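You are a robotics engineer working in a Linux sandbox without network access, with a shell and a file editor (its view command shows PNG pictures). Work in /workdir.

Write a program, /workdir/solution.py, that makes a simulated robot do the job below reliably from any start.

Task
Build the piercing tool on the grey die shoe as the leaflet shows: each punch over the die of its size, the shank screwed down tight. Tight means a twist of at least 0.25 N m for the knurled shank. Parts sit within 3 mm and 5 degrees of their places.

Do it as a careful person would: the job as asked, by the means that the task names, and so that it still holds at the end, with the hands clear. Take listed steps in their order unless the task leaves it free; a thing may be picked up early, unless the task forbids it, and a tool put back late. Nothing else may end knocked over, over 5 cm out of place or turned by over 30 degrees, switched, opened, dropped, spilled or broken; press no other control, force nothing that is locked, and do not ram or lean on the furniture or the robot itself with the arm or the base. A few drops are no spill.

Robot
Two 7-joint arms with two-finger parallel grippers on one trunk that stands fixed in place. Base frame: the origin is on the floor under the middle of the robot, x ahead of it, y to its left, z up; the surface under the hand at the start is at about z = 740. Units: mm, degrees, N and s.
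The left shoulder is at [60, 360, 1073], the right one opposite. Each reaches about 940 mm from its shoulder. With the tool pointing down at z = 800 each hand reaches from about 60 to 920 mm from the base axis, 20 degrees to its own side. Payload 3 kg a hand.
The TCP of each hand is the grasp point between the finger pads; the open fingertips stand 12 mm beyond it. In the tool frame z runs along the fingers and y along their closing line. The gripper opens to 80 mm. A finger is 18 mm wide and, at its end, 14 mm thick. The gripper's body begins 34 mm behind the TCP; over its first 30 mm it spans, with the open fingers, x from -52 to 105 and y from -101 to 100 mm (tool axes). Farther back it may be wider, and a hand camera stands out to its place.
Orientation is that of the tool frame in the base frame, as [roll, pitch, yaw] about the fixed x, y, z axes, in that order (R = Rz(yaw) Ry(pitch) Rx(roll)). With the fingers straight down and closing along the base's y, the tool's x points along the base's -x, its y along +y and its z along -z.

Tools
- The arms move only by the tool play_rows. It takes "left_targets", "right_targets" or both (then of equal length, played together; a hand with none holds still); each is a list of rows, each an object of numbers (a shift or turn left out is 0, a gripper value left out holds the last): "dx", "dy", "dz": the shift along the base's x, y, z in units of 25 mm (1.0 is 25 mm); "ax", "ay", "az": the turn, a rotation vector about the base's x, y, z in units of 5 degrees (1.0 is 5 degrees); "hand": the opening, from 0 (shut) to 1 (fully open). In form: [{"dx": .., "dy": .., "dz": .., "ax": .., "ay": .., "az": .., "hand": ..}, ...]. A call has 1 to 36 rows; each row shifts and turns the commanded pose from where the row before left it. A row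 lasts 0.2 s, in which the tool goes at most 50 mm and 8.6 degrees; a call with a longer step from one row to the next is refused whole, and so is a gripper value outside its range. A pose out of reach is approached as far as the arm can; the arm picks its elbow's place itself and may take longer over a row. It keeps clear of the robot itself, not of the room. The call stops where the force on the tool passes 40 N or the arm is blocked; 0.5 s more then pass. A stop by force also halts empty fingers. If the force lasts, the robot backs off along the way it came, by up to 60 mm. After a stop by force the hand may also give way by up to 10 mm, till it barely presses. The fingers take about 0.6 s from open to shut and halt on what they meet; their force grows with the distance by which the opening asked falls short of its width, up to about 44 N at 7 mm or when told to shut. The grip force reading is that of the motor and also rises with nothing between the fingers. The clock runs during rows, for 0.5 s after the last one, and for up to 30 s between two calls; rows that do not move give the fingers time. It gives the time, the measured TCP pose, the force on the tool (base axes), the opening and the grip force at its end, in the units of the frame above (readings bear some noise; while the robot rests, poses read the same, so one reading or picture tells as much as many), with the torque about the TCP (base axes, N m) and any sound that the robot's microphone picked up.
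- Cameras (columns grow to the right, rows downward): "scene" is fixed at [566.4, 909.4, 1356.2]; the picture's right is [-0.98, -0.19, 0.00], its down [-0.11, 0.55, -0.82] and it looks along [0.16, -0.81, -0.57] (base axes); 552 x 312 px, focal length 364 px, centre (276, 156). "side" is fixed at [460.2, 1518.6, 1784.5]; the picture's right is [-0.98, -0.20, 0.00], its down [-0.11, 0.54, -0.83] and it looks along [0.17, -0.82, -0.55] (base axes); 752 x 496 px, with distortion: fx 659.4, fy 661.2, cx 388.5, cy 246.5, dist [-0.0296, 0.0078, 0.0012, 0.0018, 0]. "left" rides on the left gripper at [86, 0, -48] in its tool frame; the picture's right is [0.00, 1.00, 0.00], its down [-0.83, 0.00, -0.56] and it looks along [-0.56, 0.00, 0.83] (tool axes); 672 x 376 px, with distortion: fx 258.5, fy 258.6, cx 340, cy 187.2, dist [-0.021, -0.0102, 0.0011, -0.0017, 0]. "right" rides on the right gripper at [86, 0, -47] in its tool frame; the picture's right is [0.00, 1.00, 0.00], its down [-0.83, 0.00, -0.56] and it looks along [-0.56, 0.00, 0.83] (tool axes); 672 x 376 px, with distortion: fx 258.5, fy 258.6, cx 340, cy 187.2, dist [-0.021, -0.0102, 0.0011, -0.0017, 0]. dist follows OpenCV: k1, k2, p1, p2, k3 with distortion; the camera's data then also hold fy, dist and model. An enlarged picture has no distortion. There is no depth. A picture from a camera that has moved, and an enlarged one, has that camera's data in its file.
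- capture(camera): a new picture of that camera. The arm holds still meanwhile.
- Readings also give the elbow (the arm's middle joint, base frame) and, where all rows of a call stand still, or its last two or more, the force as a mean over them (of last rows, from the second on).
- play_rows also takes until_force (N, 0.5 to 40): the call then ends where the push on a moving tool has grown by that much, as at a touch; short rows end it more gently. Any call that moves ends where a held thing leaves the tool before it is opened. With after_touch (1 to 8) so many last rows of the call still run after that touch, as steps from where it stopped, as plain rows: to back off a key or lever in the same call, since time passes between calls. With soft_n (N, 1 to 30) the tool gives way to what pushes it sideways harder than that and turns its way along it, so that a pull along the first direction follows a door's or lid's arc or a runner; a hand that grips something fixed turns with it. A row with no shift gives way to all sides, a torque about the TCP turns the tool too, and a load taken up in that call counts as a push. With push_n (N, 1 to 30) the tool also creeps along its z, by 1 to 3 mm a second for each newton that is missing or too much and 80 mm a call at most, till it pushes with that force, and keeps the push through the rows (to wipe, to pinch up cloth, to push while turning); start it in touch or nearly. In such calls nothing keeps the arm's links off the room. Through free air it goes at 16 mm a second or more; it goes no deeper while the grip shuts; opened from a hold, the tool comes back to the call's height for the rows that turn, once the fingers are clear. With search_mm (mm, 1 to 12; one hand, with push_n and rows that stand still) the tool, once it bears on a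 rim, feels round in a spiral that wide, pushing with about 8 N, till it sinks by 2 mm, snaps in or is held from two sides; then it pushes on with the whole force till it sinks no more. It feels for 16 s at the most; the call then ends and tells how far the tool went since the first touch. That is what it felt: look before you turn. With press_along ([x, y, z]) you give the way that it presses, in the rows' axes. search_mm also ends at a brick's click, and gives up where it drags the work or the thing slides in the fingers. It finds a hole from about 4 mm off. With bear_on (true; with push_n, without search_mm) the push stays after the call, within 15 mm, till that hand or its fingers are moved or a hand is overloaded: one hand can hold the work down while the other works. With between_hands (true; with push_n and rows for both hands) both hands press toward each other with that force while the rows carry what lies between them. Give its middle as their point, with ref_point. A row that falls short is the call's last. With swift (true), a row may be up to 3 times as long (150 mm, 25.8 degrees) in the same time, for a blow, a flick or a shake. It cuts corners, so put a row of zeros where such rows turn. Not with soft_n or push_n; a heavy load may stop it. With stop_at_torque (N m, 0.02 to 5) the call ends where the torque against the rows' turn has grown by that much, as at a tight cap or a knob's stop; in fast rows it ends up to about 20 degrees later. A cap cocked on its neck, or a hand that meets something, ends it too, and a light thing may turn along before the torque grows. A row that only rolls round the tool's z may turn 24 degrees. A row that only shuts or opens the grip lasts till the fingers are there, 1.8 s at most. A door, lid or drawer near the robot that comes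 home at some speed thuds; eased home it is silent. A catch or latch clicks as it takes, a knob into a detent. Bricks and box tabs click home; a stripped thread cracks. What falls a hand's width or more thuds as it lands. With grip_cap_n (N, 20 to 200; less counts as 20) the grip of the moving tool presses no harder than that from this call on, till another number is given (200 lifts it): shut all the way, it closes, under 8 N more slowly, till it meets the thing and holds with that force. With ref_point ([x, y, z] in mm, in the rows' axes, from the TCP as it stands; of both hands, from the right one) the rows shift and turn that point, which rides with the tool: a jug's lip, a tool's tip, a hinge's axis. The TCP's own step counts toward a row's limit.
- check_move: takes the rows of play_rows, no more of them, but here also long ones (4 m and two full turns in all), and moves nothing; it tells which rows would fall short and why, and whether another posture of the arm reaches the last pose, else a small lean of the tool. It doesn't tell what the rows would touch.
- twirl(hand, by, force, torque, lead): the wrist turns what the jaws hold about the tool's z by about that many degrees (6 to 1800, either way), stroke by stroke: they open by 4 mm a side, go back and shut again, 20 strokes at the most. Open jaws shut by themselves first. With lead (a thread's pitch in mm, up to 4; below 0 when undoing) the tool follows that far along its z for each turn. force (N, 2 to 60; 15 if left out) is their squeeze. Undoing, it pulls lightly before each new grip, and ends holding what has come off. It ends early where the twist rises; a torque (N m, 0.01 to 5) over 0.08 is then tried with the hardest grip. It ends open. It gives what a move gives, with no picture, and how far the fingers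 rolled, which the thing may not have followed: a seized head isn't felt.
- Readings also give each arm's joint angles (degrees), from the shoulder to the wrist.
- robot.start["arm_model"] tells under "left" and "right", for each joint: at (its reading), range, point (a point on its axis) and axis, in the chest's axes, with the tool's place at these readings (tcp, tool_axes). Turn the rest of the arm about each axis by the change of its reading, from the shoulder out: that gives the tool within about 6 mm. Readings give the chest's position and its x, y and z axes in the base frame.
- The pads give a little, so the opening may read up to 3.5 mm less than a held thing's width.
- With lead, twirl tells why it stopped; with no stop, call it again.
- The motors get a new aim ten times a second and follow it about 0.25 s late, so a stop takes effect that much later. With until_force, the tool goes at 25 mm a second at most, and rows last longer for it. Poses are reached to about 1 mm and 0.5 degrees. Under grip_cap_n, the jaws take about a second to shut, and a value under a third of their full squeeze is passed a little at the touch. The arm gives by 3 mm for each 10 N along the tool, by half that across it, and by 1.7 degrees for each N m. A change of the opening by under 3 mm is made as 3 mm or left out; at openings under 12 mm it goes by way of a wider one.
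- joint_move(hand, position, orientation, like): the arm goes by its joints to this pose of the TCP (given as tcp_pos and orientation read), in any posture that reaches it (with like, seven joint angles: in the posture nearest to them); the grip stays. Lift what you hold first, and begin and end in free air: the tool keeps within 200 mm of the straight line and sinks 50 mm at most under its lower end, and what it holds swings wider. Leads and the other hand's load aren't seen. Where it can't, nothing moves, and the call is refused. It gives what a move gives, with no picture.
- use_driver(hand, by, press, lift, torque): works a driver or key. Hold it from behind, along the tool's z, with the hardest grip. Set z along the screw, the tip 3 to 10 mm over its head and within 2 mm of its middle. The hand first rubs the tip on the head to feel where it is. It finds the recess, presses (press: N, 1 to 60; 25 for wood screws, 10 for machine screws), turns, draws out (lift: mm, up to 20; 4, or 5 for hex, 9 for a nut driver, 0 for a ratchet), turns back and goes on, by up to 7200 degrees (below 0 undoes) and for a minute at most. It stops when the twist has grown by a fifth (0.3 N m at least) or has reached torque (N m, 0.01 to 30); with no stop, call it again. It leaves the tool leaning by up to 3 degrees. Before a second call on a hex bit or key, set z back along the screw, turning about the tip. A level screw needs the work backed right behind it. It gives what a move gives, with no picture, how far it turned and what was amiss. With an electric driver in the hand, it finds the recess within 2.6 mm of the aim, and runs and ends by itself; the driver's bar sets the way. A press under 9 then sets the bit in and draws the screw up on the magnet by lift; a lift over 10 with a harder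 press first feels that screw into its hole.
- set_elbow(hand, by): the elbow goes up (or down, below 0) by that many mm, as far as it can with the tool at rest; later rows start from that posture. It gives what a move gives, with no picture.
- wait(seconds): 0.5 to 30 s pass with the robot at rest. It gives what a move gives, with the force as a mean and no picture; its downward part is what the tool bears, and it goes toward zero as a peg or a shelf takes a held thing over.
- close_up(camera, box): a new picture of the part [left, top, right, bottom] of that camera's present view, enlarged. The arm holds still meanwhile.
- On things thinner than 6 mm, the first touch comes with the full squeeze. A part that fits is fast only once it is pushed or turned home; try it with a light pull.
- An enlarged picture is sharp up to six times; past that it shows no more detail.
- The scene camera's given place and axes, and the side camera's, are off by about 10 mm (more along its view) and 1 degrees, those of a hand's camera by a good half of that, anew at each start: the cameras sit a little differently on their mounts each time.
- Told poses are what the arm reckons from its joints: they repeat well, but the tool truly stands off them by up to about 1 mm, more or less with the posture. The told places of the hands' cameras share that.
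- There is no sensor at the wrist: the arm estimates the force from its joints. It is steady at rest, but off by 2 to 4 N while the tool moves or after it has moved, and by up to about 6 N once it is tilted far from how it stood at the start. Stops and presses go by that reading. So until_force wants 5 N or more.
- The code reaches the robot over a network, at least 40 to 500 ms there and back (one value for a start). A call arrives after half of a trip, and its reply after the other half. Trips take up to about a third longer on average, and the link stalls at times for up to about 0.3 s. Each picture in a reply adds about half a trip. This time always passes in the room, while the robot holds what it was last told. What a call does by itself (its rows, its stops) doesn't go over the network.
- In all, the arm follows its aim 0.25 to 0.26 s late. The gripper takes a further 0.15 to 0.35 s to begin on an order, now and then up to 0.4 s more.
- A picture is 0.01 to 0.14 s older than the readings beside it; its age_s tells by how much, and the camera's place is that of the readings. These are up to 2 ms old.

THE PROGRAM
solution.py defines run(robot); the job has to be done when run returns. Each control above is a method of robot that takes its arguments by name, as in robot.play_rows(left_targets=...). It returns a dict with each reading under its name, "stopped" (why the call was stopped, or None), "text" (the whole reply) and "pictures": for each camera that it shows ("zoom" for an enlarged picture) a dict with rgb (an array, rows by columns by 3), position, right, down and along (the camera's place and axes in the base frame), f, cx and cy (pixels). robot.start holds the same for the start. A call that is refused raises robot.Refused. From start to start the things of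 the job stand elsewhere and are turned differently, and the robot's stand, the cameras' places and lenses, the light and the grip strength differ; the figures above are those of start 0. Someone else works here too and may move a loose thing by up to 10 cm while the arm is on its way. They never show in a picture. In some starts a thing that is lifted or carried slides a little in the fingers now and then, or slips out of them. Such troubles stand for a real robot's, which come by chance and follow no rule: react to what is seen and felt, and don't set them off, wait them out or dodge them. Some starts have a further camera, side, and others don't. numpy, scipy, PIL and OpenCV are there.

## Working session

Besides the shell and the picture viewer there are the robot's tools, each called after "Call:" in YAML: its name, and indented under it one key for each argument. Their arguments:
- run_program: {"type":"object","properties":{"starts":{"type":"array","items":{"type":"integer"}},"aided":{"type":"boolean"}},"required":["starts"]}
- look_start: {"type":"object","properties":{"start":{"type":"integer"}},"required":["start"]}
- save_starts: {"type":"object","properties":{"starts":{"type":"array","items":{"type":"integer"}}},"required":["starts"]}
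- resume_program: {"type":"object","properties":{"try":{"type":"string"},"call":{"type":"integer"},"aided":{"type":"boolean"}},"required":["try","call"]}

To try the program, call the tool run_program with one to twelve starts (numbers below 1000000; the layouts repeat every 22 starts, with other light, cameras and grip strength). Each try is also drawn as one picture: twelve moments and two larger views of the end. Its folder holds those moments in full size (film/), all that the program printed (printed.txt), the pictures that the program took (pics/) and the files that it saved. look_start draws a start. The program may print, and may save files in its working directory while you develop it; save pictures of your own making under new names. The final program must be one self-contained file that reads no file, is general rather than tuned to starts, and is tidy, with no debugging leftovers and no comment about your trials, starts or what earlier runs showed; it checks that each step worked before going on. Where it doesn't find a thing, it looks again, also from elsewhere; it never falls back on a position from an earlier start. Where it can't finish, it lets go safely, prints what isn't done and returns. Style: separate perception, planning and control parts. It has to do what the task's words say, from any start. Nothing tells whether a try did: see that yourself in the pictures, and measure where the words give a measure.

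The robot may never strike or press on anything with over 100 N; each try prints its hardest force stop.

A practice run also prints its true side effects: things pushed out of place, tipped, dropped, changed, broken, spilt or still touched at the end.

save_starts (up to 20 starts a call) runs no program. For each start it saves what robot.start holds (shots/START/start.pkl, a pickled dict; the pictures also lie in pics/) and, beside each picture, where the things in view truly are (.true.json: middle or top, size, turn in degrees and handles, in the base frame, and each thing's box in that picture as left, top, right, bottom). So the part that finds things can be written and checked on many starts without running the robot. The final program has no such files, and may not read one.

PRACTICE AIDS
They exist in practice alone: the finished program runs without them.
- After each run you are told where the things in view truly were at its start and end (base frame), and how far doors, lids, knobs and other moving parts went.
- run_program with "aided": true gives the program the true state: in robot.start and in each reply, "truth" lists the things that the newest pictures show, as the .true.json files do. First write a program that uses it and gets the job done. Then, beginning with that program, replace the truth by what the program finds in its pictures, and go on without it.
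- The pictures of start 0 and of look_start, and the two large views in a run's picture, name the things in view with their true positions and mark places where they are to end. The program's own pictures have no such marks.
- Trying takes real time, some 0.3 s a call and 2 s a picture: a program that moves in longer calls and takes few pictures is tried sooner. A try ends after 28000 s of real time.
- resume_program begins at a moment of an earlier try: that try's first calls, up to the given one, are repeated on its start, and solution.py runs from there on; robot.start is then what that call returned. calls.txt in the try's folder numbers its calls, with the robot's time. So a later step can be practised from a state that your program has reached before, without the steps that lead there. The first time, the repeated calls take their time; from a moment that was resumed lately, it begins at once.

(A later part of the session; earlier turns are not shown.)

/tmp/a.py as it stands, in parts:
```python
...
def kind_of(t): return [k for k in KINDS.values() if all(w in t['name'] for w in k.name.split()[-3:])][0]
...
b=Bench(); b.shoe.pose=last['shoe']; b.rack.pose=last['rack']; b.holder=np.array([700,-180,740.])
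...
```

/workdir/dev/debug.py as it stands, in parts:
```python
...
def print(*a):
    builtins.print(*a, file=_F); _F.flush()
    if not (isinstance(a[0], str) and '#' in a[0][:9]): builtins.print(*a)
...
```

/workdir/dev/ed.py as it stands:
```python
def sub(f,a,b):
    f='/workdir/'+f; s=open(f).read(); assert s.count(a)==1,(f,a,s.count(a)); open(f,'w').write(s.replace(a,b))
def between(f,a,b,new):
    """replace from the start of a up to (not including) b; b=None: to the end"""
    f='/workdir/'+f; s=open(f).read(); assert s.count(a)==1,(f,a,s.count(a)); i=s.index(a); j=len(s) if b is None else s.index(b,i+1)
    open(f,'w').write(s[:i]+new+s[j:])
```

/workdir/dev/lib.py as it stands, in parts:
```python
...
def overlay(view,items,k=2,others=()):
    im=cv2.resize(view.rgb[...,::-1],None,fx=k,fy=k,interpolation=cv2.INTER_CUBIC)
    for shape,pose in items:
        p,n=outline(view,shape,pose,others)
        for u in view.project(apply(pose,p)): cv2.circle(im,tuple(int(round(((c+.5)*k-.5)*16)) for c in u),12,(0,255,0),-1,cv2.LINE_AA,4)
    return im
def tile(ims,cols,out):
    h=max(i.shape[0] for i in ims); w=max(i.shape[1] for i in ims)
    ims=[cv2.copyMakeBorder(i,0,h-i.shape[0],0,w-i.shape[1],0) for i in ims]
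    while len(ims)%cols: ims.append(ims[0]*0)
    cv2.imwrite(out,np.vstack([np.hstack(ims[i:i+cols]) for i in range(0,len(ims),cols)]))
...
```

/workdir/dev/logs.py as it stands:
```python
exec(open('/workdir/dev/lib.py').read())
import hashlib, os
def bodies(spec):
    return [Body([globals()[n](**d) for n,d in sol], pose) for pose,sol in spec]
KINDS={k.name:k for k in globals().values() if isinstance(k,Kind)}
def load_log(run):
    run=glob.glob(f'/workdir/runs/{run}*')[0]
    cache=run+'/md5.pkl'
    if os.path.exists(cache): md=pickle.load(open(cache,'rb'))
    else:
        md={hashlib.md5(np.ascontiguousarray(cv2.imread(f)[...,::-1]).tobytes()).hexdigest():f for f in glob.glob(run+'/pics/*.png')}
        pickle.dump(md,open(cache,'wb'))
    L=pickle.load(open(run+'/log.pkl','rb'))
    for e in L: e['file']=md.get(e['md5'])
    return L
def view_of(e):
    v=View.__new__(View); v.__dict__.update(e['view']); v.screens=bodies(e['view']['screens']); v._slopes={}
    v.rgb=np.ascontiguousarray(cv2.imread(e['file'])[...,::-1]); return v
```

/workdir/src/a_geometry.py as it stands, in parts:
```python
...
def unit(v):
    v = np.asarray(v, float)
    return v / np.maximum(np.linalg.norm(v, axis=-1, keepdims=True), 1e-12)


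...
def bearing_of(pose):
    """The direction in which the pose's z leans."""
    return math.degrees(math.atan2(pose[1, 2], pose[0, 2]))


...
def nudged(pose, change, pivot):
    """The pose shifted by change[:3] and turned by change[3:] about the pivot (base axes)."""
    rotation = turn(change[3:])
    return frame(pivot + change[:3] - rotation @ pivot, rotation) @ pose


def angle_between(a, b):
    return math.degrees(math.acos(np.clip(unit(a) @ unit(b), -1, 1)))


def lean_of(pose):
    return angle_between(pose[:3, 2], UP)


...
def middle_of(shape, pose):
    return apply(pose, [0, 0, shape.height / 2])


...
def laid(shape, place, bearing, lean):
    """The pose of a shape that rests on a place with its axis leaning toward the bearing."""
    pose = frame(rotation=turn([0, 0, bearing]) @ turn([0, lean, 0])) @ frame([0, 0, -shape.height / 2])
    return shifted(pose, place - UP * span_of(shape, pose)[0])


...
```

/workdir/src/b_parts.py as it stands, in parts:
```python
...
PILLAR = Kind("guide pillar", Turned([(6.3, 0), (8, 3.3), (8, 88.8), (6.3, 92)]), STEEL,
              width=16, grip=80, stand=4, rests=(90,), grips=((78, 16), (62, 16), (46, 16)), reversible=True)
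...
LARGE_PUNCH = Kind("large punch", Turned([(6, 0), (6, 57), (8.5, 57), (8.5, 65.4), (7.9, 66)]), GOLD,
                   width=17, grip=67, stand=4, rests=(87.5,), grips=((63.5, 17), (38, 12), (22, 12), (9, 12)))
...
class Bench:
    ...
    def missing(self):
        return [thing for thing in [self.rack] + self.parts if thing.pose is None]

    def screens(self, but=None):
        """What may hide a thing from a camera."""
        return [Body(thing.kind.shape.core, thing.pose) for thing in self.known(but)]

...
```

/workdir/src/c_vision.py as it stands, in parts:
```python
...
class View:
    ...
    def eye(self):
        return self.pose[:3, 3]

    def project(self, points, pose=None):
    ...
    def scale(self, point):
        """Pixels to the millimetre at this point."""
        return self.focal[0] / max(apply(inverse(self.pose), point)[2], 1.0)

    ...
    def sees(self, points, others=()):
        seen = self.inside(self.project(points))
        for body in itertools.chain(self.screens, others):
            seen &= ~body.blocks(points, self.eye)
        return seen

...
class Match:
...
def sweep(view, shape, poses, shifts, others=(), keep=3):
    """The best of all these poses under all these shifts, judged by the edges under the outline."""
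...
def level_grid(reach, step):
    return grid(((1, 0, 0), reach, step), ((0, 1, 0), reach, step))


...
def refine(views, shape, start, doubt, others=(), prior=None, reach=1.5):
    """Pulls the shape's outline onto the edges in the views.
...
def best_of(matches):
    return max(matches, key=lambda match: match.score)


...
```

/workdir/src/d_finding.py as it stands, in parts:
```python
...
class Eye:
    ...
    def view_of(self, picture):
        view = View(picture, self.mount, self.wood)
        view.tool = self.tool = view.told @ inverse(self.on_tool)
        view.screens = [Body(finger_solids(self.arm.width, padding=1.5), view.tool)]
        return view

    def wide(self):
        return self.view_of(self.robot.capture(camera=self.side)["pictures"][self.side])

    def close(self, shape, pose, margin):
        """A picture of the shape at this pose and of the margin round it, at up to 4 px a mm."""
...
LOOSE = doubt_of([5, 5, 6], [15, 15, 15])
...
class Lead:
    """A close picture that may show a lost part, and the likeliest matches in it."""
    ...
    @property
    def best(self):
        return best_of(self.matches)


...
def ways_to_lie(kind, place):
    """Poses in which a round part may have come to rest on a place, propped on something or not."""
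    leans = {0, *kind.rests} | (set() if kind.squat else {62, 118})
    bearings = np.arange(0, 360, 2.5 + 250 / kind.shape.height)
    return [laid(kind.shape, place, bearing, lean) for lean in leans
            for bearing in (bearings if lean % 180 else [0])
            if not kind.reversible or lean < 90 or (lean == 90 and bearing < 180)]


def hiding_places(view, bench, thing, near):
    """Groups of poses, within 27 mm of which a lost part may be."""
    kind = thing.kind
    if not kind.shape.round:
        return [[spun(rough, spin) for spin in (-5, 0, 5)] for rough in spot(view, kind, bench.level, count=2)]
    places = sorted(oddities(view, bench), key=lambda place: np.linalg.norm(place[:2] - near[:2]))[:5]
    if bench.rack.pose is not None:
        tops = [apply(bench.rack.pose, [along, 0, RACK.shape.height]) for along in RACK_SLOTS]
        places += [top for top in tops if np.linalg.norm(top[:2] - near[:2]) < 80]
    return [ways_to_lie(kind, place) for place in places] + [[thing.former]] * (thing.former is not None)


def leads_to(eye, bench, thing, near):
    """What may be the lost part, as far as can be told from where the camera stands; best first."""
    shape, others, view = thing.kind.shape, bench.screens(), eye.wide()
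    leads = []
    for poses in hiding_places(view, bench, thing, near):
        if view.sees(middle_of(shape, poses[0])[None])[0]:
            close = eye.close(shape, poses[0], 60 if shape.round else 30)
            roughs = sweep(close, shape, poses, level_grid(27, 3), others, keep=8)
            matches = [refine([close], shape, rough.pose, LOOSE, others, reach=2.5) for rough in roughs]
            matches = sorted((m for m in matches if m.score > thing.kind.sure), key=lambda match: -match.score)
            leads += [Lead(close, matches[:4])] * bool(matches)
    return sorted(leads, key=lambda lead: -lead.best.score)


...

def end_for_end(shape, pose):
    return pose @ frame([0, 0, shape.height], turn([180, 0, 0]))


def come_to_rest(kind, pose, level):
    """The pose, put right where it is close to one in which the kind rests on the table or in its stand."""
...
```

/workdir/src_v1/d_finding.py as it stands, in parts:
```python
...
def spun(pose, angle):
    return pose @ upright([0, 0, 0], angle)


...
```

```bash
cd /workdir && python3 - <<'E'
s=open('/tmp/a.py').read().split("for e in L:\n    if e['tag']=='wide':")[0]
open('/tmp/pre.py','w').write(s)
E
cat > /tmp/b.py <<'E'
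exec(open('/tmp/pre.py').read())
ims=[]
for e in L:
    if e['tag']!='close': continue
    v=view_of(e); t=min(fallen,key=lambda t:np.linalg.norm(v.project(np.array(t['centre'])+[6,-5,0])-v.size/2)); k=kind_of(t)
    if k not in (LARGE_PUNCH,PILLAR): continue
    if k is LARGE_PUNCH: p=laid(k.shape,np.array([788,-210,740.]),167,121)
    else: p=laid(k.shape,np.array([1011,-60,740.]),99,90)
    m=refine([v],k.shape,p,LOOSE,b.screens(),reach=2.5); print(k.name,m.score,m.count,middle_of(k.shape,m.pose),lean_of(m.pose),v.scale(p[:3,3]))
    r=sweep(v,k.shape,[p],level_grid(3,3),b.screens(),keep=1)
    place=np.array([t['centre'][0]+10,t['centre'][1]-7,740])
    roughs=sweep(v,k.shape,ways_to_lie(k,place),level_grid(27,3),b.screens(),keep=8)
    print('  sweep true',[round(x.score,2) for x in r],[(round(x.score,2),round(lean_of(x.pose)),round(bearing_of(x.pose))) for x in roughs])
    ims.append(overlay(v,[(k.shape,m.pose)],k=1,others=b.screens())[:,130:550])
tile(ims,3,'v/a.png')
E
python3 /tmp/b.py | tail -n +2
```

```text
guide pillar 0.25984972224969843 116 [1011.93  -59.8   747.64] 90.46998240795436 3.1444917070055163
  sweep true [0.18] [(0.66, 62, 177), (0.6, 62, 151), (0.55, 0, 0), (0.51, 62, 146), (0.51, 62, -177), (0.5, 62, 151), (0.44, 62, 146), (0.43, 0, 0)]
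guide pillar 0.69980372452564 188 [1010.62  -60.4   749.84] 89.84341772668802 2.8982565547745223
  sweep true [0.43] [(0.42, 90, 99), (0.37, 90, 94), (0.37, 90, 104), (0.37, 90, 99), (0.36, 90, 99), (0.35, 90, 99), (0.34, 90, 89), (0.33, 90, 99)]
large punch 0.5166207558084202 188 [ 790.12 -210.42  761.68] 124.75295488723056 3.1765680789649
  sweep true [0.4] [(0.48, 118, -14), (0.48, 118, -14), (0.42, 88, -14), (0.41, 118, -8), (0.41, 88, -14), (0.41, 118, -8), (0.41, 88, -8), (0.41, 88, -14)]
guide pillar 0.7031585508429066 188 [1010.69  -60.2   749.09] 89.1942552519177 3.385917610037203
  sweep true [0.38] [(0.4, 90, 99), (0.37, 90, 94), (0.36, 90, 99), (0.35, 90, 104), (0.34, 90, 99), (0.31, 90, 99), (0.31, 90, 94), (0.31, 90, 99)]
large punch 0.5257179740481355 178 [ 787.75 -209.78  763.76] 121.10827401215843 2.9937365502625384
  sweep true [0.31] [(0.46, 118, -20), (0.44, 118, -14), (0.44, 118, -20), (0.43, 118, -20), (0.43, 88, -14), (0.41, 62, -8), (0.41, 88, -14), (0.4, 118, -14)]
```

View /workdir/v/a.png

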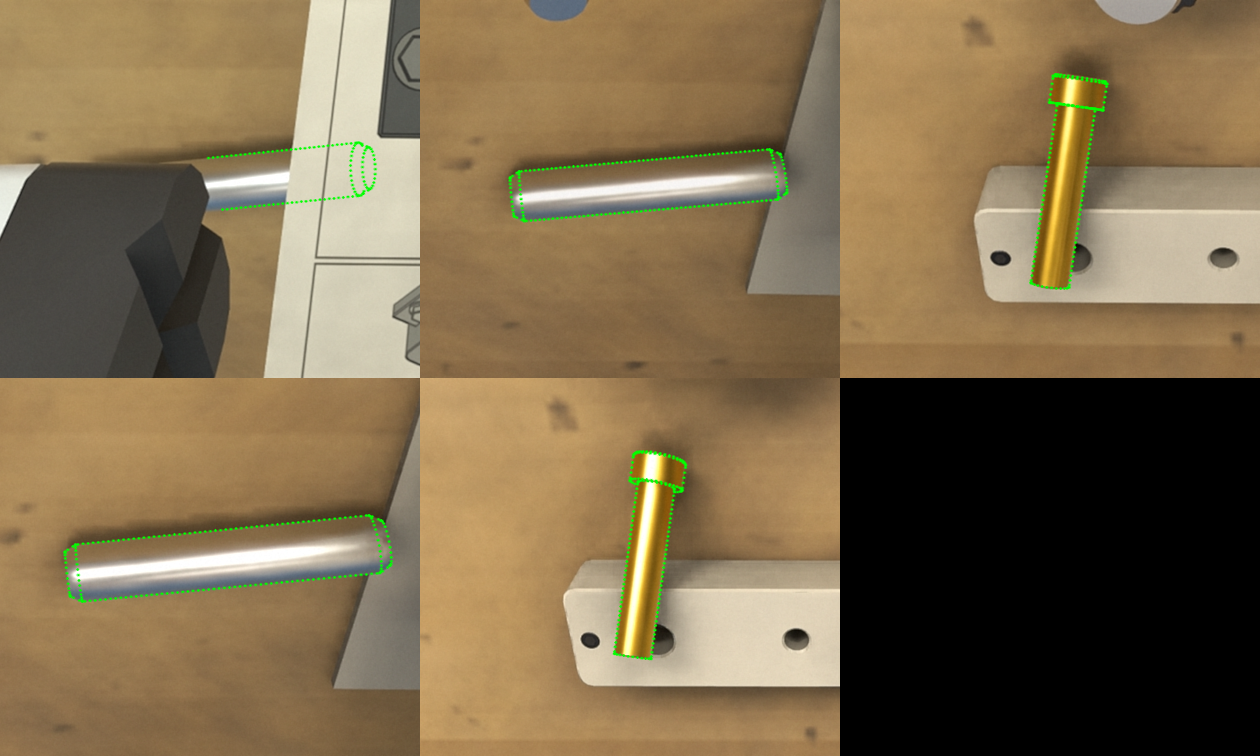

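```bash
cd /workdir && python3 - <<'E'
exec(open('/workdir/dev/ed.py').read())
f='src/d_finding.py'
between(f,'def leads_to(','def end_for_end(','''def lead_in(view, kind, poses):
    """Fits the kind near the poses. What would be hidden of it counts as missing."""
    view.screens = []
    roughs = sweep(view, kind.shape, poses, level_grid(26, 2), keep=16)
    matches = [refine([view], kind.shape, rough.pose, LOOSE, reach=2.5) for rough in roughs]
    return Lead(view, sorted(matches, key=lambda match: -match.score)[:5])


def leads_to(eye, bench, thing, near):
    """What may be the lost part, as far as can be told from where the camera stands; best first."""
    kind, view = thing.kind, eye.wide()
    leads = [lead_in(eye.close(kind.shape, poses[0], 50 if kind.shape.round else 30), kind, poses)
             for poses in hiding_places(view, bench, thing, near)
             if view.sees(middle_of(kind.shape, poses[0])[None])[0]]
    return sorted((lead for lead in leads if lead.score > kind.sure), key=lambda lead: -lead.score)


def follow_lead(view, kind, lead):
    """The best match of the kind both in the lead's picture and in a view from another side."""
    shape, found = kind.shape, [Match(lead.matches[0].pose, 0.0)]
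    view.screens = []
    for match in lead.matches:
        middle = middle_of(shape, match.pose)
        ray = unit(lead.view.eye - middle)
        hinge = unit(np.cross(ray, match.pose[:3, 2]))
        poses = [nudged(match.pose, np.r_[ray * depth, hinge * swing], middle)
                 for depth in range(-20, 36, 4) for swing in range(-32, 33, 8)]
        for rough in sweep(view, shape, poses, level_grid(2, 2), keep=2):
            pose = refine([lead.view, view], shape, rough.pose, LOOSE, reach=2.5).pose
            ways = [pose] if shape.round else [pose, spun(pose, 180)]
            found += [refine([lead.view, view], shape, way, LOOSE) for way in ways]
    return best_of(found)


''')
sub(f,'''    def best(self):
        return best_of(self.matches)''','''    def score(self):
        return self.matches[0].score if self.matches else 0.0''')
sub(f,'(set() if kind.squat else {62, 118})','(set() if kind.squat else {60, 75, 105, 120})')
sub(f,'within 27 mm','within 26 mm')
E
cat > /tmp/b.py <<'E'
exec(open('/tmp/pre.py').read())
leads={}
for e in L:
    if e['tag']!='close': continue
    v=view_of(e); t=min(fallen,key=lambda t:np.linalg.norm(v.project(np.array(t['centre'])+[6,-5,0])-v.size/2)); k=kind_of(t); t0=time.time()
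    place=np.array([t['centre'][0]-12,t['centre'][1]-7,740])
    lead=lead_in(v,k,ways_to_lie(k,place)); ms=lead.matches
    print(k.name,t['tilt'],[(round(m.score,2),round(lean_of(m.pose)),round(bearing_of(m.pose))) for m in ms],middle_of(k.shape,ms[0].pose)-t['centre'],'%.1fs'%(time.time()-t0))
    key=str(t['centre'])
    if key in leads:
        t0=time.time(); m=follow_lead(v,k,leads[key]); p=come_to_rest(k,m.pose,740)
        print('   two views %.2f'%m.score,'angle %.0f'%angle_between(v.eye-t['centre'],leads[key].view.eye-t['centre']),middle_of(k.shape,m.pose)-t['centre'],'lean %.1f'%lean_of(m.pose),middle_of(k.shape,p)-t['centre'],'lean %.1f'%lean_of(p),'%.1fs'%(time.time()-t0))
    leads[key]=lead
E
python3 /tmp/b.py | tail -n +2
```

```text
die spring 90 [(0.7, 93, -1), (0.7, 93, -1), (0.69, 87, 179), (0.69, 87, 179), (0.42, 94, 1)] [ 0.13 -0.48  1.35] 0.3s
die spring 90 [(0.68, 93, 9), (0.68, 93, 9), (0.64, 91, -172), (0.54, 95, 11), (0.44, 102, 16)] [ 0.66 -0.31  1.11] 0.3s
guide pillar 90 [(0.67, 61, 162), (0.41, 59, 147), (0.36, 60, 145), (0.36, 76, 165), (0.35, 59, 146)] [ 6.34 12.36 19.51] 2.0s
large die button 180 [(0.66, 1, 64), (0.42, 66, 128), (0.32, 14, -29), (0.3, 84, 127), (0.29, 81, 137)] [ 0.02 -0.57 -2.28] 0.2s
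guide pillar 90 [(0.43, 59, -143), (0.41, 60, -140), (0.4, 59, -144), (0.34, 58, -141), (0.32, 61, -137)] [-24.04 -11.35  14.18] 2.1s
   two views 0.39 angle 26 [ 0.79 12.16  6.91] lean 53.9 [ 0.79 12.16  6.91] lean 53.9 0.6s
small punch 87 [(0.79, 88, 24), (0.76, 86, 25), (0.7, 83, 27), (0.64, 101, 14), (0.64, 83, 27)] [ 2.22 -1.1   0.99] 3.4s
large die button 180 [(0.58, 1, 141), (0.31, 14, 27), (0.26, 11, -176), (0.25, 101, 24), (0.24, 105, 37)] [ 0.86  0.08 -1.36] 0.2s
   two views 0.47 angle 40 [-0.34  0.21 -0.8 ] lean 4.2 [-0.34  0.21  0.  ] lean 0.0 0.5s
large punch 121 [(0.54, 125, 170), (0.53, 125, 170), (0.53, 125, 170), (0.46, 99, 169), (0.44, 79, -11)] [ 2.12 -0.43 -2.33] 3.7s
guide pillar 90 [(0.59, 87, 102), (0.34, 59, -135), (0.34, 61, -131), (0.33, 59, -137), (0.31, 91, 97)] [ 1.41 -2.91  0.1 ] 2.1s
   two views 0.35 angle 4 [-0.56 -6.23 -3.06] lean 54.6 [-0.56 -6.23 -3.06] lean 54.6 0.7s
small punch 87 [(0.81, 87, 24), (0.81, 87, 24), (0.67, 82, 28), (0.63, 83, 28), (0.62, 101, 14)] [ 1.72 -0.9   0.46] 3.3s
   two views 0.54 angle 3 [-2.31 -0.77  3.02] lean 86.5 [-2.31 -0.77  0.45] lean 87.5 0.9s
large die button 180 [(0.6, 2, -124), (0.27, 7, -110), (0.24, 84, 84), (0.23, 88, 43), (0.23, 85, 89)] [ 0.4   1.36 -3.95] 0.2s
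   two views 0.55 angle 18 [-0.28 -0.91  1.06] lean 3.2 [-0.28 -0.91  0.  ] lean 0.0 0.5s
large punch 121 [(0.4, 61, -10), (0.39, 62, -11), (0.36, 121, -20), (0.33, 83, -15), (0.33, 57, -11)] [ 7.21 -1.04  4.79] 3.3s
   two views 0.52 angle 13 [-0.49  0.36  0.74] lean 121.8 [-0.49  0.36  0.74] lean 121.8 0.6s
```

```bash
cd /workdir && ls && wc -l src/*.py src_v1/*.py && cat dev/build.sh
```

```text
dev
pics
runs
shots
solution.py
src
src_v1
start0
v
   279 src/a_geometry.py
   189 src/b_parts.py
   207 src/c_vision.py
   355 src/d_finding.py
   181 src/e_planning.py
   129 src/f_control.py
   338 src/g_task.py
   248 src_v1/a_geometry.py
   177 src_v1/b_parts.py
   209 src_v1/c_vision.py
   253 src_v1/d_finding.py
   181 src_v1/e_planning.py
   129 src_v1/f_control.py
   338 src_v1/g_task.py
  3213 total
#!/bin/bash
# dev/build.sh [d]  -> solution.py (d = with development logging)
cd /workdir; cat src/*.py > solution.py; [ "$1" = d ] && cat dev/debug.py >> solution.py; python3 -c "import ast;ast.parse(open('solution.py').read())"; wc -l solution.py
```

```bash
cd /workdir && cat src/a_geometry.py src/b_parts.py
```

```text
"""Builds the piercing tool on the die shoe, step by step as its leaflet shows.

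Units are mm, degrees, N and s. Poses are 4 x 4 matrices in the base frame. A part's own frame
has its origin in the middle of its foot and z up; the x of a plate points to its large hole.
"""
import functools
import itertools
import math
from dataclasses import dataclass

import cv2
import numpy as np
from scipy.optimize import least_squares
from scipy.spatial.transform import Rotation

# ----------------------------------------------------------------------------------------------
# Geometry
# ----------------------------------------------------------------------------------------------

UP = np.array([0.0, 0.0, 1.0])
TABLE_HEIGHT = 740.0


def unit(v):
    v = np.asarray(v, float)
    return v / np.maximum(np.linalg.norm(v, axis=-1, keepdims=True), 1e-12)


def turn(vector):
    """The rotation matrix of a rotation vector in degrees."""
    return cv2.Rodrigues(np.radians(np.asarray(vector, float)))[0]


def turn_vector(matrix):
    return Rotation.from_matrix(matrix).as_rotvec(degrees=True)


def frame(position=(0, 0, 0), rotation=None):
    pose = np.eye(4)
    pose[:3, 3] = position
    if rotation is not None:
        pose[:3, :3] = rotation
    return pose


def upright(position, yaw=0.0):
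    return frame(position, turn([0, 0, yaw]))


def inverse(pose):
    return frame(-pose[:3, :3].T @ pose[:3, 3], pose[:3, :3].T)


def apply(pose, points):
    return np.asarray(points, float) @ pose[:3, :3].T + pose[:3, 3]


def shifted(pose, by):
    return frame(by) @ pose


def raised(pose, by):
    return shifted(pose, UP * by)


def yaw_of(pose):
    return math.degrees(math.atan2(pose[1, 0], pose[0, 0]))


def bearing_of(pose):
    """The direction in which the pose's z leans."""
    return math.degrees(math.atan2(pose[1, 2], pose[0, 2]))


def spun(pose, angle):
    return pose @ upright([0, 0, 0], angle)


def nudged(pose, change, pivot):
    """The pose shifted by change[:3] and turned by change[3:] about the pivot (base axes)."""
    rotation = turn(change[3:])
    return frame(pivot + change[:3] - rotation @ pivot, rotation) @ pose


def angle_between(a, b):
    return math.degrees(math.acos(np.clip(unit(a) @ unit(b), -1, 1)))


def lean_of(pose):
    return angle_between(pose[:3, 2], UP)


def gap_between(a, b):
    """The shift and the turn from one pose to another."""
    cosine = (np.trace(a[:3, :3].T @ b[:3, :3]) - 1) / 2
    return float(np.linalg.norm(a[:3, 3] - b[:3, 3])), math.degrees(math.acos(np.clip(cosine, -1, 1)))


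def wrap(angle):
    return (angle + 180) % 360 - 180


@dataclass
class Box:
    low: tuple
    high: tuple

    def blocks(self, points, eye):
        """Which of the sight lines from the points to the eye pass through the solid."""
        ray = eye - points
        ray = np.where(np.abs(ray) < 1e-9, 1e-9, ray)
        a, b = (self.low - points) / ray, (self.high - points) / ray
        return np.maximum(np.minimum(a, b).max(1), 0) < np.minimum(np.maximum(a, b).min(1), 1)

    def distance(self, points):
        out = np.maximum(self.low - points, points - self.high)
        return np.linalg.norm(np.maximum(out, 0), axis=-1) + np.minimum(out.max(-1), 0)

    def skin(self, spacing):
        axes = [np.linspace(a, b, math.ceil((b - a) / spacing) + 1) for a, b in zip(self.low, self.high)]
        points = np.stack(np.meshgrid(*axes), -1).reshape(-1, 3)
        return points[self.distance(points) > -1e-6]


@dataclass
class Cylinder:
    radius: float
    low: float
    high: float

    def blocks(self, points, eye):
        ray = eye - points
        rise = np.where(np.abs(ray[:, 2]) < 1e-9, 1e-9, ray[:, 2])
        t0, t1 = (self.low - points[:, 2]) / rise, (self.high - points[:, 2]) / rise
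        a = (ray[:, :2] ** 2).sum(1) + 1e-9
        b = (ray[:, :2] * points[:, :2]).sum(1)
        gap = b * b - a * ((points[:, :2] ** 2).sum(1) - self.radius ** 2)
        root = np.sqrt(np.maximum(gap, 0))
        enter = np.maximum(np.maximum(np.minimum(t0, t1), (-b - root) / a), 0)
        leave = np.minimum(np.minimum(np.maximum(t0, t1), (-b + root) / a), 1)
        return (gap > 0) & (enter < leave)

    def distance(self, points):
        out = np.stack([np.hypot(points[..., 0], points[..., 1]) - self.radius,
                        np.maximum(self.low - points[..., 2], points[..., 2] - self.high)], -1)
        return np.linalg.norm(np.maximum(out, 0), axis=-1) + np.minimum(out.max(-1), 0)


def ring(radius, z, x=0.0, spacing=1.5):
    """Points and tangents of a level circle, as rows of six numbers."""
    a = np.linspace(0, 2 * np.pi, max(20, int(2 * np.pi * radius / spacing)), endpoint=False)
    c, s, o = np.cos(a), np.sin(a), np.zeros_like(a)
    return np.stack([x + radius * c, radius * s, o + z, -s, c, o], 1)


def line(start, end, spacing=1.5):
    start, end = np.asarray(start, float), np.asarray(end, float)
    count = max(1, int(np.linalg.norm(end - start) / spacing))
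    t = ((np.arange(count) + 0.5) / count)[:, None]
    return np.hstack([start + t * (end - start), np.tile(unit(end - start), (count, 1))])


def rounded_rectangle(length, width, corner, z, spacing=3.0):
    a, b = length / 2 - corner, width / 2 - corner
    arcs = ring(corner, z, spacing=spacing)
    arcs[:, :2] += np.sign(arcs[:, :2] + 1e-9) * [a, b]
    sides = [line([-s * a, -s * width / 2, z], [s * a, -s * width / 2, z], spacing) for s in (1, -1)]
    ends = [line([s * length / 2, -s * b, z], [s * length / 2, s * b, z], spacing) for s in (1, -1)]
    return np.vstack([arcs] + sides + ends)


class Turned:
    """A part made on a lathe: its outer profile of (radius, height) pairs, and its bore."""

    round = True

    def __init__(self, profile, bore=0.0):
        self.profile, self.bore = np.array(profile, float), bore
        self.radius, self.height = self.profile.max(0)
        steps = list(zip(self.profile[:-1], self.profile[1:]))
        self.flanks = [(a, b) for a, b in steps if b[1] - a[1] > 1.6]
        self.solids = [Cylinder(max(a[0], b[0]), a[1], b[1]) for a, b in steps if b[1] > a[1]]
        self.core = [Cylinder(min(a[0], b[0]) - 0.15, a[1] + 0.05, b[1] - 0.05)
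                     for a, b in steps if b[1] > a[1]]
        rings = [ring(r, z) for r, z in self.profile]
        self.rims = np.vstack(rings + [ring(bore, z) for z in (0, self.height) if bore])
        self.hull = np.vstack(rings)[:, :3]

    def on_face(self, x, y, inset=0.0):
        """Which of these points of the upper face's plane lie on the face."""
        radius = np.hypot(x, y)
        return (radius < self.profile[-1, 0] - inset) & (radius >= (self.bore + inset if self.bore else 0))

    def edges(self, eye):
        """The edges that can be seen from this point of the part's frame."""
        bearing, away = math.atan2(eye[1], eye[0]), math.hypot(eye[0], eye[1])
        found = [self.rims]
        for (r0, z0), (r1, z1) in self.flanks:
            facing = (r0 + (r1 - r0) / (z1 - z0) * (eye[2] - z0)) / max(away, 1e-6)
            for side in (-1, 1) if abs(facing) < 1 else ():
                a = bearing + side * math.acos(facing)
                c, s = math.cos(a), math.sin(a)
                found.append(line([r0 * c, r0 * s, z0], [r1 * c, r1 * s, z1]))
        return unhidden(np.vstack(found), eye, self.core)


class Slab:
    """A plate with round corners and a row of chamfered holes, each (x, radius, chamfer)."""

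    round = False

    def __init__(self, length, width, height, corner, holes, rings=()):
        self.length, self.width, self.height, self.holes = length, width, height, holes
        self.radius = math.hypot(length, width) / 2
        self.solids = [Box((-length / 2, -width / 2, 0), (length / 2, width / 2, height))]
        self.core = [Box((0.6 - length / 2, 0.6 - width / 2, 0.4),
                         (length / 2 - 0.6, width / 2 - 0.6, height - 1.5))]
        face = [rounded_rectangle(length - 0.6, width - 0.6, corner, height - 0.3)]
        face += [ring(r + chamfer, height, x) for x, r, chamfer in holes]
        face += [ring(r, height, x) for x, r in rings]
        self.face = np.vstack(face)
        self.foot = rounded_rectangle(length, width, corner, 0.3, spacing=6.0)
        self.throats = np.vstack([np.zeros((0, 6))] + [ring(r, height - c, x) for x, r, c in holes if c])
        self.hull = np.vstack([self.foot[:, :3], self.foot[:, :3] + UP * height])

    def on_face(self, x, y, inset=0.0):
        on = (np.abs(x) < self.length / 2 - inset) & (np.abs(y) < self.width / 2 - inset)
        for middle, radius, chamfer in self.holes:
            on &= np.hypot(x - middle, y) > radius + chamfer + inset
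        return on

    def edges(self, eye):
        sight = unit(eye - self.throats[:, :3])
        inward = np.cross(UP, self.throats[:, 3:])
        lit = (sight * (inward + UP)).sum(1) > 0.6
        outward = np.cross(self.foot[:, 3:], UP)
        near = (unit(eye - self.foot[:, :3]) * outward).sum(1) > 0.15
        return np.vstack([self.face, self.throats[lit], self.foot[near]])


def middle_of(shape, pose):
    return apply(pose, [0, 0, shape.height / 2])


def span_of(shape, pose):
    """The heights of the shape's lowest and highest points."""
    heights = apply(pose, shape.hull)[:, 2]
    return heights.min(), heights.max()


def laid(shape, place, bearing, lean):
    """The pose of a shape that rests on a place with its axis leaning toward the bearing."""
    pose = frame(rotation=turn([0, 0, bearing]) @ turn([0, lean, 0])) @ frame([0, 0, -shape.height / 2])
    return shifted(pose, place - UP * span_of(shape, pose)[0])


def unhidden(edges, eye, solids):
    keep = np.ones(len(edges), bool)
    for solid in solids:
        keep &= ~solid.blocks(edges[:, :3], eye)
    return edges[keep]


@dataclass
class Body:
    """Solids at a pose: something that hides the view or must not be run into."""
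    solids: list
    pose: np.ndarray

    def blocks(self, points, eye):
        back = inverse(self.pose)
        points, eye = apply(back, points), apply(back, eye)
        return np.any([solid.blocks(points, eye) for solid in self.solids], 0)

    def distance(self, points):
        points = apply(inverse(self.pose), points)
        return np.min([solid.distance(points) for solid in self.solids], 0)


# ----------------------------------------------------------------------------------------------
# The parts, the leaflet's steps and what is known of the bench
# ----------------------------------------------------------------------------------------------

@dataclass
class Tint:
    """A colour as the logarithms of red/green, blue/green and green, less those of the wood."""
    mean: tuple
    tolerance: tuple

    def likeness(self, tones):
        return np.exp(-0.5 * (((tones - self.mean) / self.tolerance) ** 4).sum(-1))


WOOD = Tint((0.0, 0.0, -0.25), (0.11, 0.19, 0.9))
STEEL = Tint((-0.19, 0.36, 0.2), (0.16, 0.18, 0.7))
DARK_GREY = Tint((-0.23, 0.42, -0.35), (0.16, 0.2, 0.4))
LIGHT_GREY = Tint((-0.16, 0.27, 0.25), (0.12, 0.13, 0.35))
BLACK = Tint((-0.19, 0.37, -1.1), (0.2, 0.22, 0.6))
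YELLOW = Tint((-0.01, -0.45, 0.1), (0.16, 0.25, 0.7))
GOLD = Tint((0.1, -0.7, -0.1), (0.25, 0.5, 0.9))
RED = Tint((0.8, 0.25, -0.88), (0.4, 0.3, 0.7))
BLUE = Tint((-0.55, 0.9, -0.35), (0.42, 0.35, 0.7))


@dataclass(eq=False)
class Kind:
    name: str
    shape: object
    tint: Tint              # of the shape's upper face
    width: float = 0.0      # between the jaws
    grip: float = 0.0       # height of the TCP over the part's foot
    stand: float = 0.0      # height of its foot over the table, where it is kept
    force: float = 12.0     # the hardest push that it needs
    sure: float = 0.33      # the least share of its outline that has to show as edges
    rests: tuple = ()       # the leans at which it can lie on the table
    grips: tuple = ()       # heights and widths at which it can be held when it lies, best first
    reversible: bool = False

    @property
    def squat(self):
        """Whether it rocks upright by itself when it is set down askew."""
        return self.shape.height < 2.5 * self.shape.radius and not self.stand


SHOE = Kind("die shoe", Slab(150, 76, 26, 8, [(-50, 8.25, 0.9), (-15, 9.25, 0.9), (15, 11.25, 0.9),
                                              (50, 8.25, 0.9)]), DARK_GREY, sure=0.42)
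RACK = Kind("rack", Slab(210, 40, 24, 4, [], rings=[(-98, 3.2), (98, 3.2)]), LIGHT_GREY, sure=0.5)
SMALL_BUTTON = Kind("small die button", Turned([(8, 0), (9, 1), (9, 15.2), (8.35, 16)], bore=4.3), STEEL,
                    width=18, grip=20, force=30, rests=(90,), grips=((12, 18), (15, 18)), reversible=True)
LARGE_BUTTON = Kind("large die button", Turned([(10, 0), (11, 1), (11, 15.2), (10.35, 16)], bore=6.3), STEEL,
                    width=22, grip=20, force=30, rests=(90,), grips=((12, 22), (15, 22)), reversible=True)
PILLAR = Kind("guide pillar", Turned([(6.3, 0), (8, 3.3), (8, 88.8), (6.3, 92)]), STEEL,
              width=16, grip=80, stand=4, rests=(90,), grips=((78, 16), (62, 16), (46, 16)), reversible=True)
STRIPPER = Kind("stripper plate",
                Slab(136, 44, 14, 7, [(-50, 8.6, 1), (-15, 4.6, 1), (15, 6.6, 1), (50, 8.6, 1)]),
                YELLOW, width=44, grip=17)
SPRING = Kind("die spring", Turned([(14.2, 0), (14.2, 32)], bore=8.8), BLUE,
              width=28.5, grip=28, rests=(90,), grips=((22, 28.5), (27, 28.5)), reversible=True)
TOP_PLATE = Kind("top plate",
                 Slab(136, 52, 16, 7, [(-50, 8.3, 1), (-15, 4.3, 0.8), (0, 5.3, 0.8), (15, 6.3, 0.8),
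                                       (50, 8.3, 1)], rings=[(-50, 11.5), (50, 11.5)]),
                 RED, width=52, grip=16)
SMALL_PUNCH = Kind("small punch", Turned([(4, 0), (4, 57), (6.5, 57), (6.5, 65.4), (5.9, 66)]), BLACK,
                   width=13, grip=67, stand=4, rests=(87.5,), grips=((63.5, 13), (38, 8), (22, 8), (9, 8)))
LARGE_PUNCH = Kind("large punch", Turned([(6, 0), (6, 57), (8.5, 57), (8.5, 65.4), (7.9, 66)]), GOLD,
                   width=17, grip=67, stand=4, rests=(87.5,), grips=((63.5, 17), (38, 12), (22, 12), (9, 12)))
SHANK = Kind("shank", Turned([(5, 0), (5, 16.5), (23.8, 16.5), (23.8, 26), (12.5, 26), (12.5, 49), (11, 52)]),
             STEEL, width=25, grip=44, stand=6, rests=(41.3, 116.2, 180), grips=((44, 25), (21.5, 47.6)))

SHOE_LUGS = Box((-97, -17, 0), (97, 17, 17))
SHANK_HOLDER = Box((-39, -21, 0), (39, 21, 22.5))
RACK_SLOTS = (-75, -25, 25, 75)
THREAD_PITCH, THREAD_TRAVEL, TIGHT = 1.5, 6.0, 0.25
KNURL_WIDTH, KNURL_GRIP = 47.6, 26.0


@dataclass(eq=False)
class Step:
    """Where a part goes: along the shoe, and the height of its foot over the shoe's foot."""
    kind: Kind
    along: float
    entry: float            # where it meets its hole or its pillars
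    rest: float             # where it ends
    guide: Kind = None      # the plate whose hole it goes into
    pressed: bool = False   # whether it goes the last of the way under the shut fingertips
    screw: float = 0.0      # by how much it is screwed in before the fingers let go


LEAFLET = [
    Step(LARGE_BUTTON, 15, entry=26, rest=10, guide=SHOE, pressed=True),
    Step(SMALL_BUTTON, -15, entry=26, rest=10, guide=SHOE, pressed=True),
    Step(PILLAR, -50, entry=26, rest=6, guide=SHOE),
    Step(PILLAR, 50, entry=26, rest=6, guide=SHOE),
    Step(STRIPPER, 0, entry=98, rest=26),
    Step(SPRING, 50, entry=98, rest=40),
    Step(SPRING, -50, entry=98, rest=40),
    Step(TOP_PLATE, 0, entry=98, rest=72),
    Step(LARGE_PUNCH, 15, entry=88, rest=31, guide=TOP_PLATE, pressed=True),
    Step(SMALL_PUNCH, -15, entry=88, rest=31, guide=TOP_PLATE, pressed=True),
    Step(SHANK, 0, entry=88, rest=87, guide=TOP_PLATE, screw=80),
]


@dataclass(eq=False)
class Thing:
    kind: Kind
    pose: np.ndarray = None     # None while nobody knows where it is
    former: np.ndarray = None   # where it was before that
    fitted: bool = False

    @property
    def body(self):
        return Body(self.kind.shape.solids, self.pose)

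    def leave(self):
        self.former, self.pose = self.pose, None


@dataclass
class Berth:
    """A place to put a part."""
    pose: np.ndarray
    depth: float = 0.0      # how far over that pose the part meets its hole or its pillars
    guide: Thing = None     # the plate whose hole it goes into
    pressed: bool = False
    screw: float = 0.0

    @property
    def mouth(self):
        return apply(self.pose, [0, 0, self.depth])


class Bench:
    """Where everything was last seen."""

    def __init__(self):
        self.shoe, self.rack = Thing(SHOE), Thing(RACK)
        self.parts = [Thing(step.kind) for step in LEAFLET]
        self.holder = None

    @property
    def level(self):
        return TABLE_HEIGHT if self.shoe.pose is None else self.shoe.pose[2, 3]

    def known(self, but=None):
        things = [self.shoe, self.rack] + self.parts
        return [thing for thing in things if thing.pose is not None and thing is not but]

    def missing(self):
        return [thing for thing in [self.rack] + self.parts if thing.pose is None]

    def screens(self, but=None):
        """What may hide a thing from a camera."""
        return [Body(thing.kind.shape.core, thing.pose) for thing in self.known(but)]

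    def obstacles(self, but=None):
        """What a hand has to keep clear of."""
        bodies = [thing.body for thing in self.known(but)]
        if self.shoe.pose is not None:
            bodies.append(Body([SHOE_LUGS], self.shoe.pose))
        if self.holder is not None:
            bodies.append(Body([SHANK_HOLDER], upright(self.holder, yaw_of(self.shoe.pose))))
        return bodies

    def skyline(self):
        """The height over which nothing stands."""
        return max([span_of(thing.kind.shape, thing.pose)[1] for thing in self.known()] + [self.level + 100])

    def berth(self, step):
        guide = next((thing for thing in self.known() if thing.kind is step.guide), None)
        pose = self.shoe.pose @ frame([step.along, 0, step.rest])
        return Berth(pose, step.entry - step.rest, guide, step.pressed, step.screw)

    def home(self, thing):
        """The berth in which a loose part stands or lies now."""
        if lean_of(thing.pose) > 10 or thing.pose[2, 3] < self.level + 2:
            return Berth(thing.pose)
        if thing.kind is SHANK:
            return Berth(thing.pose, SHANK_HOLDER.high[2] - SHANK.stand)
        return Berth(thing.pose, RACK.shape.height - thing.kind.stand, self.rack)

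    def forget_loose_parts(self):
        self.rack.pose = self.holder = None
        for thing in self.parts:
            if not thing.fitted:
                thing.pose = None
```

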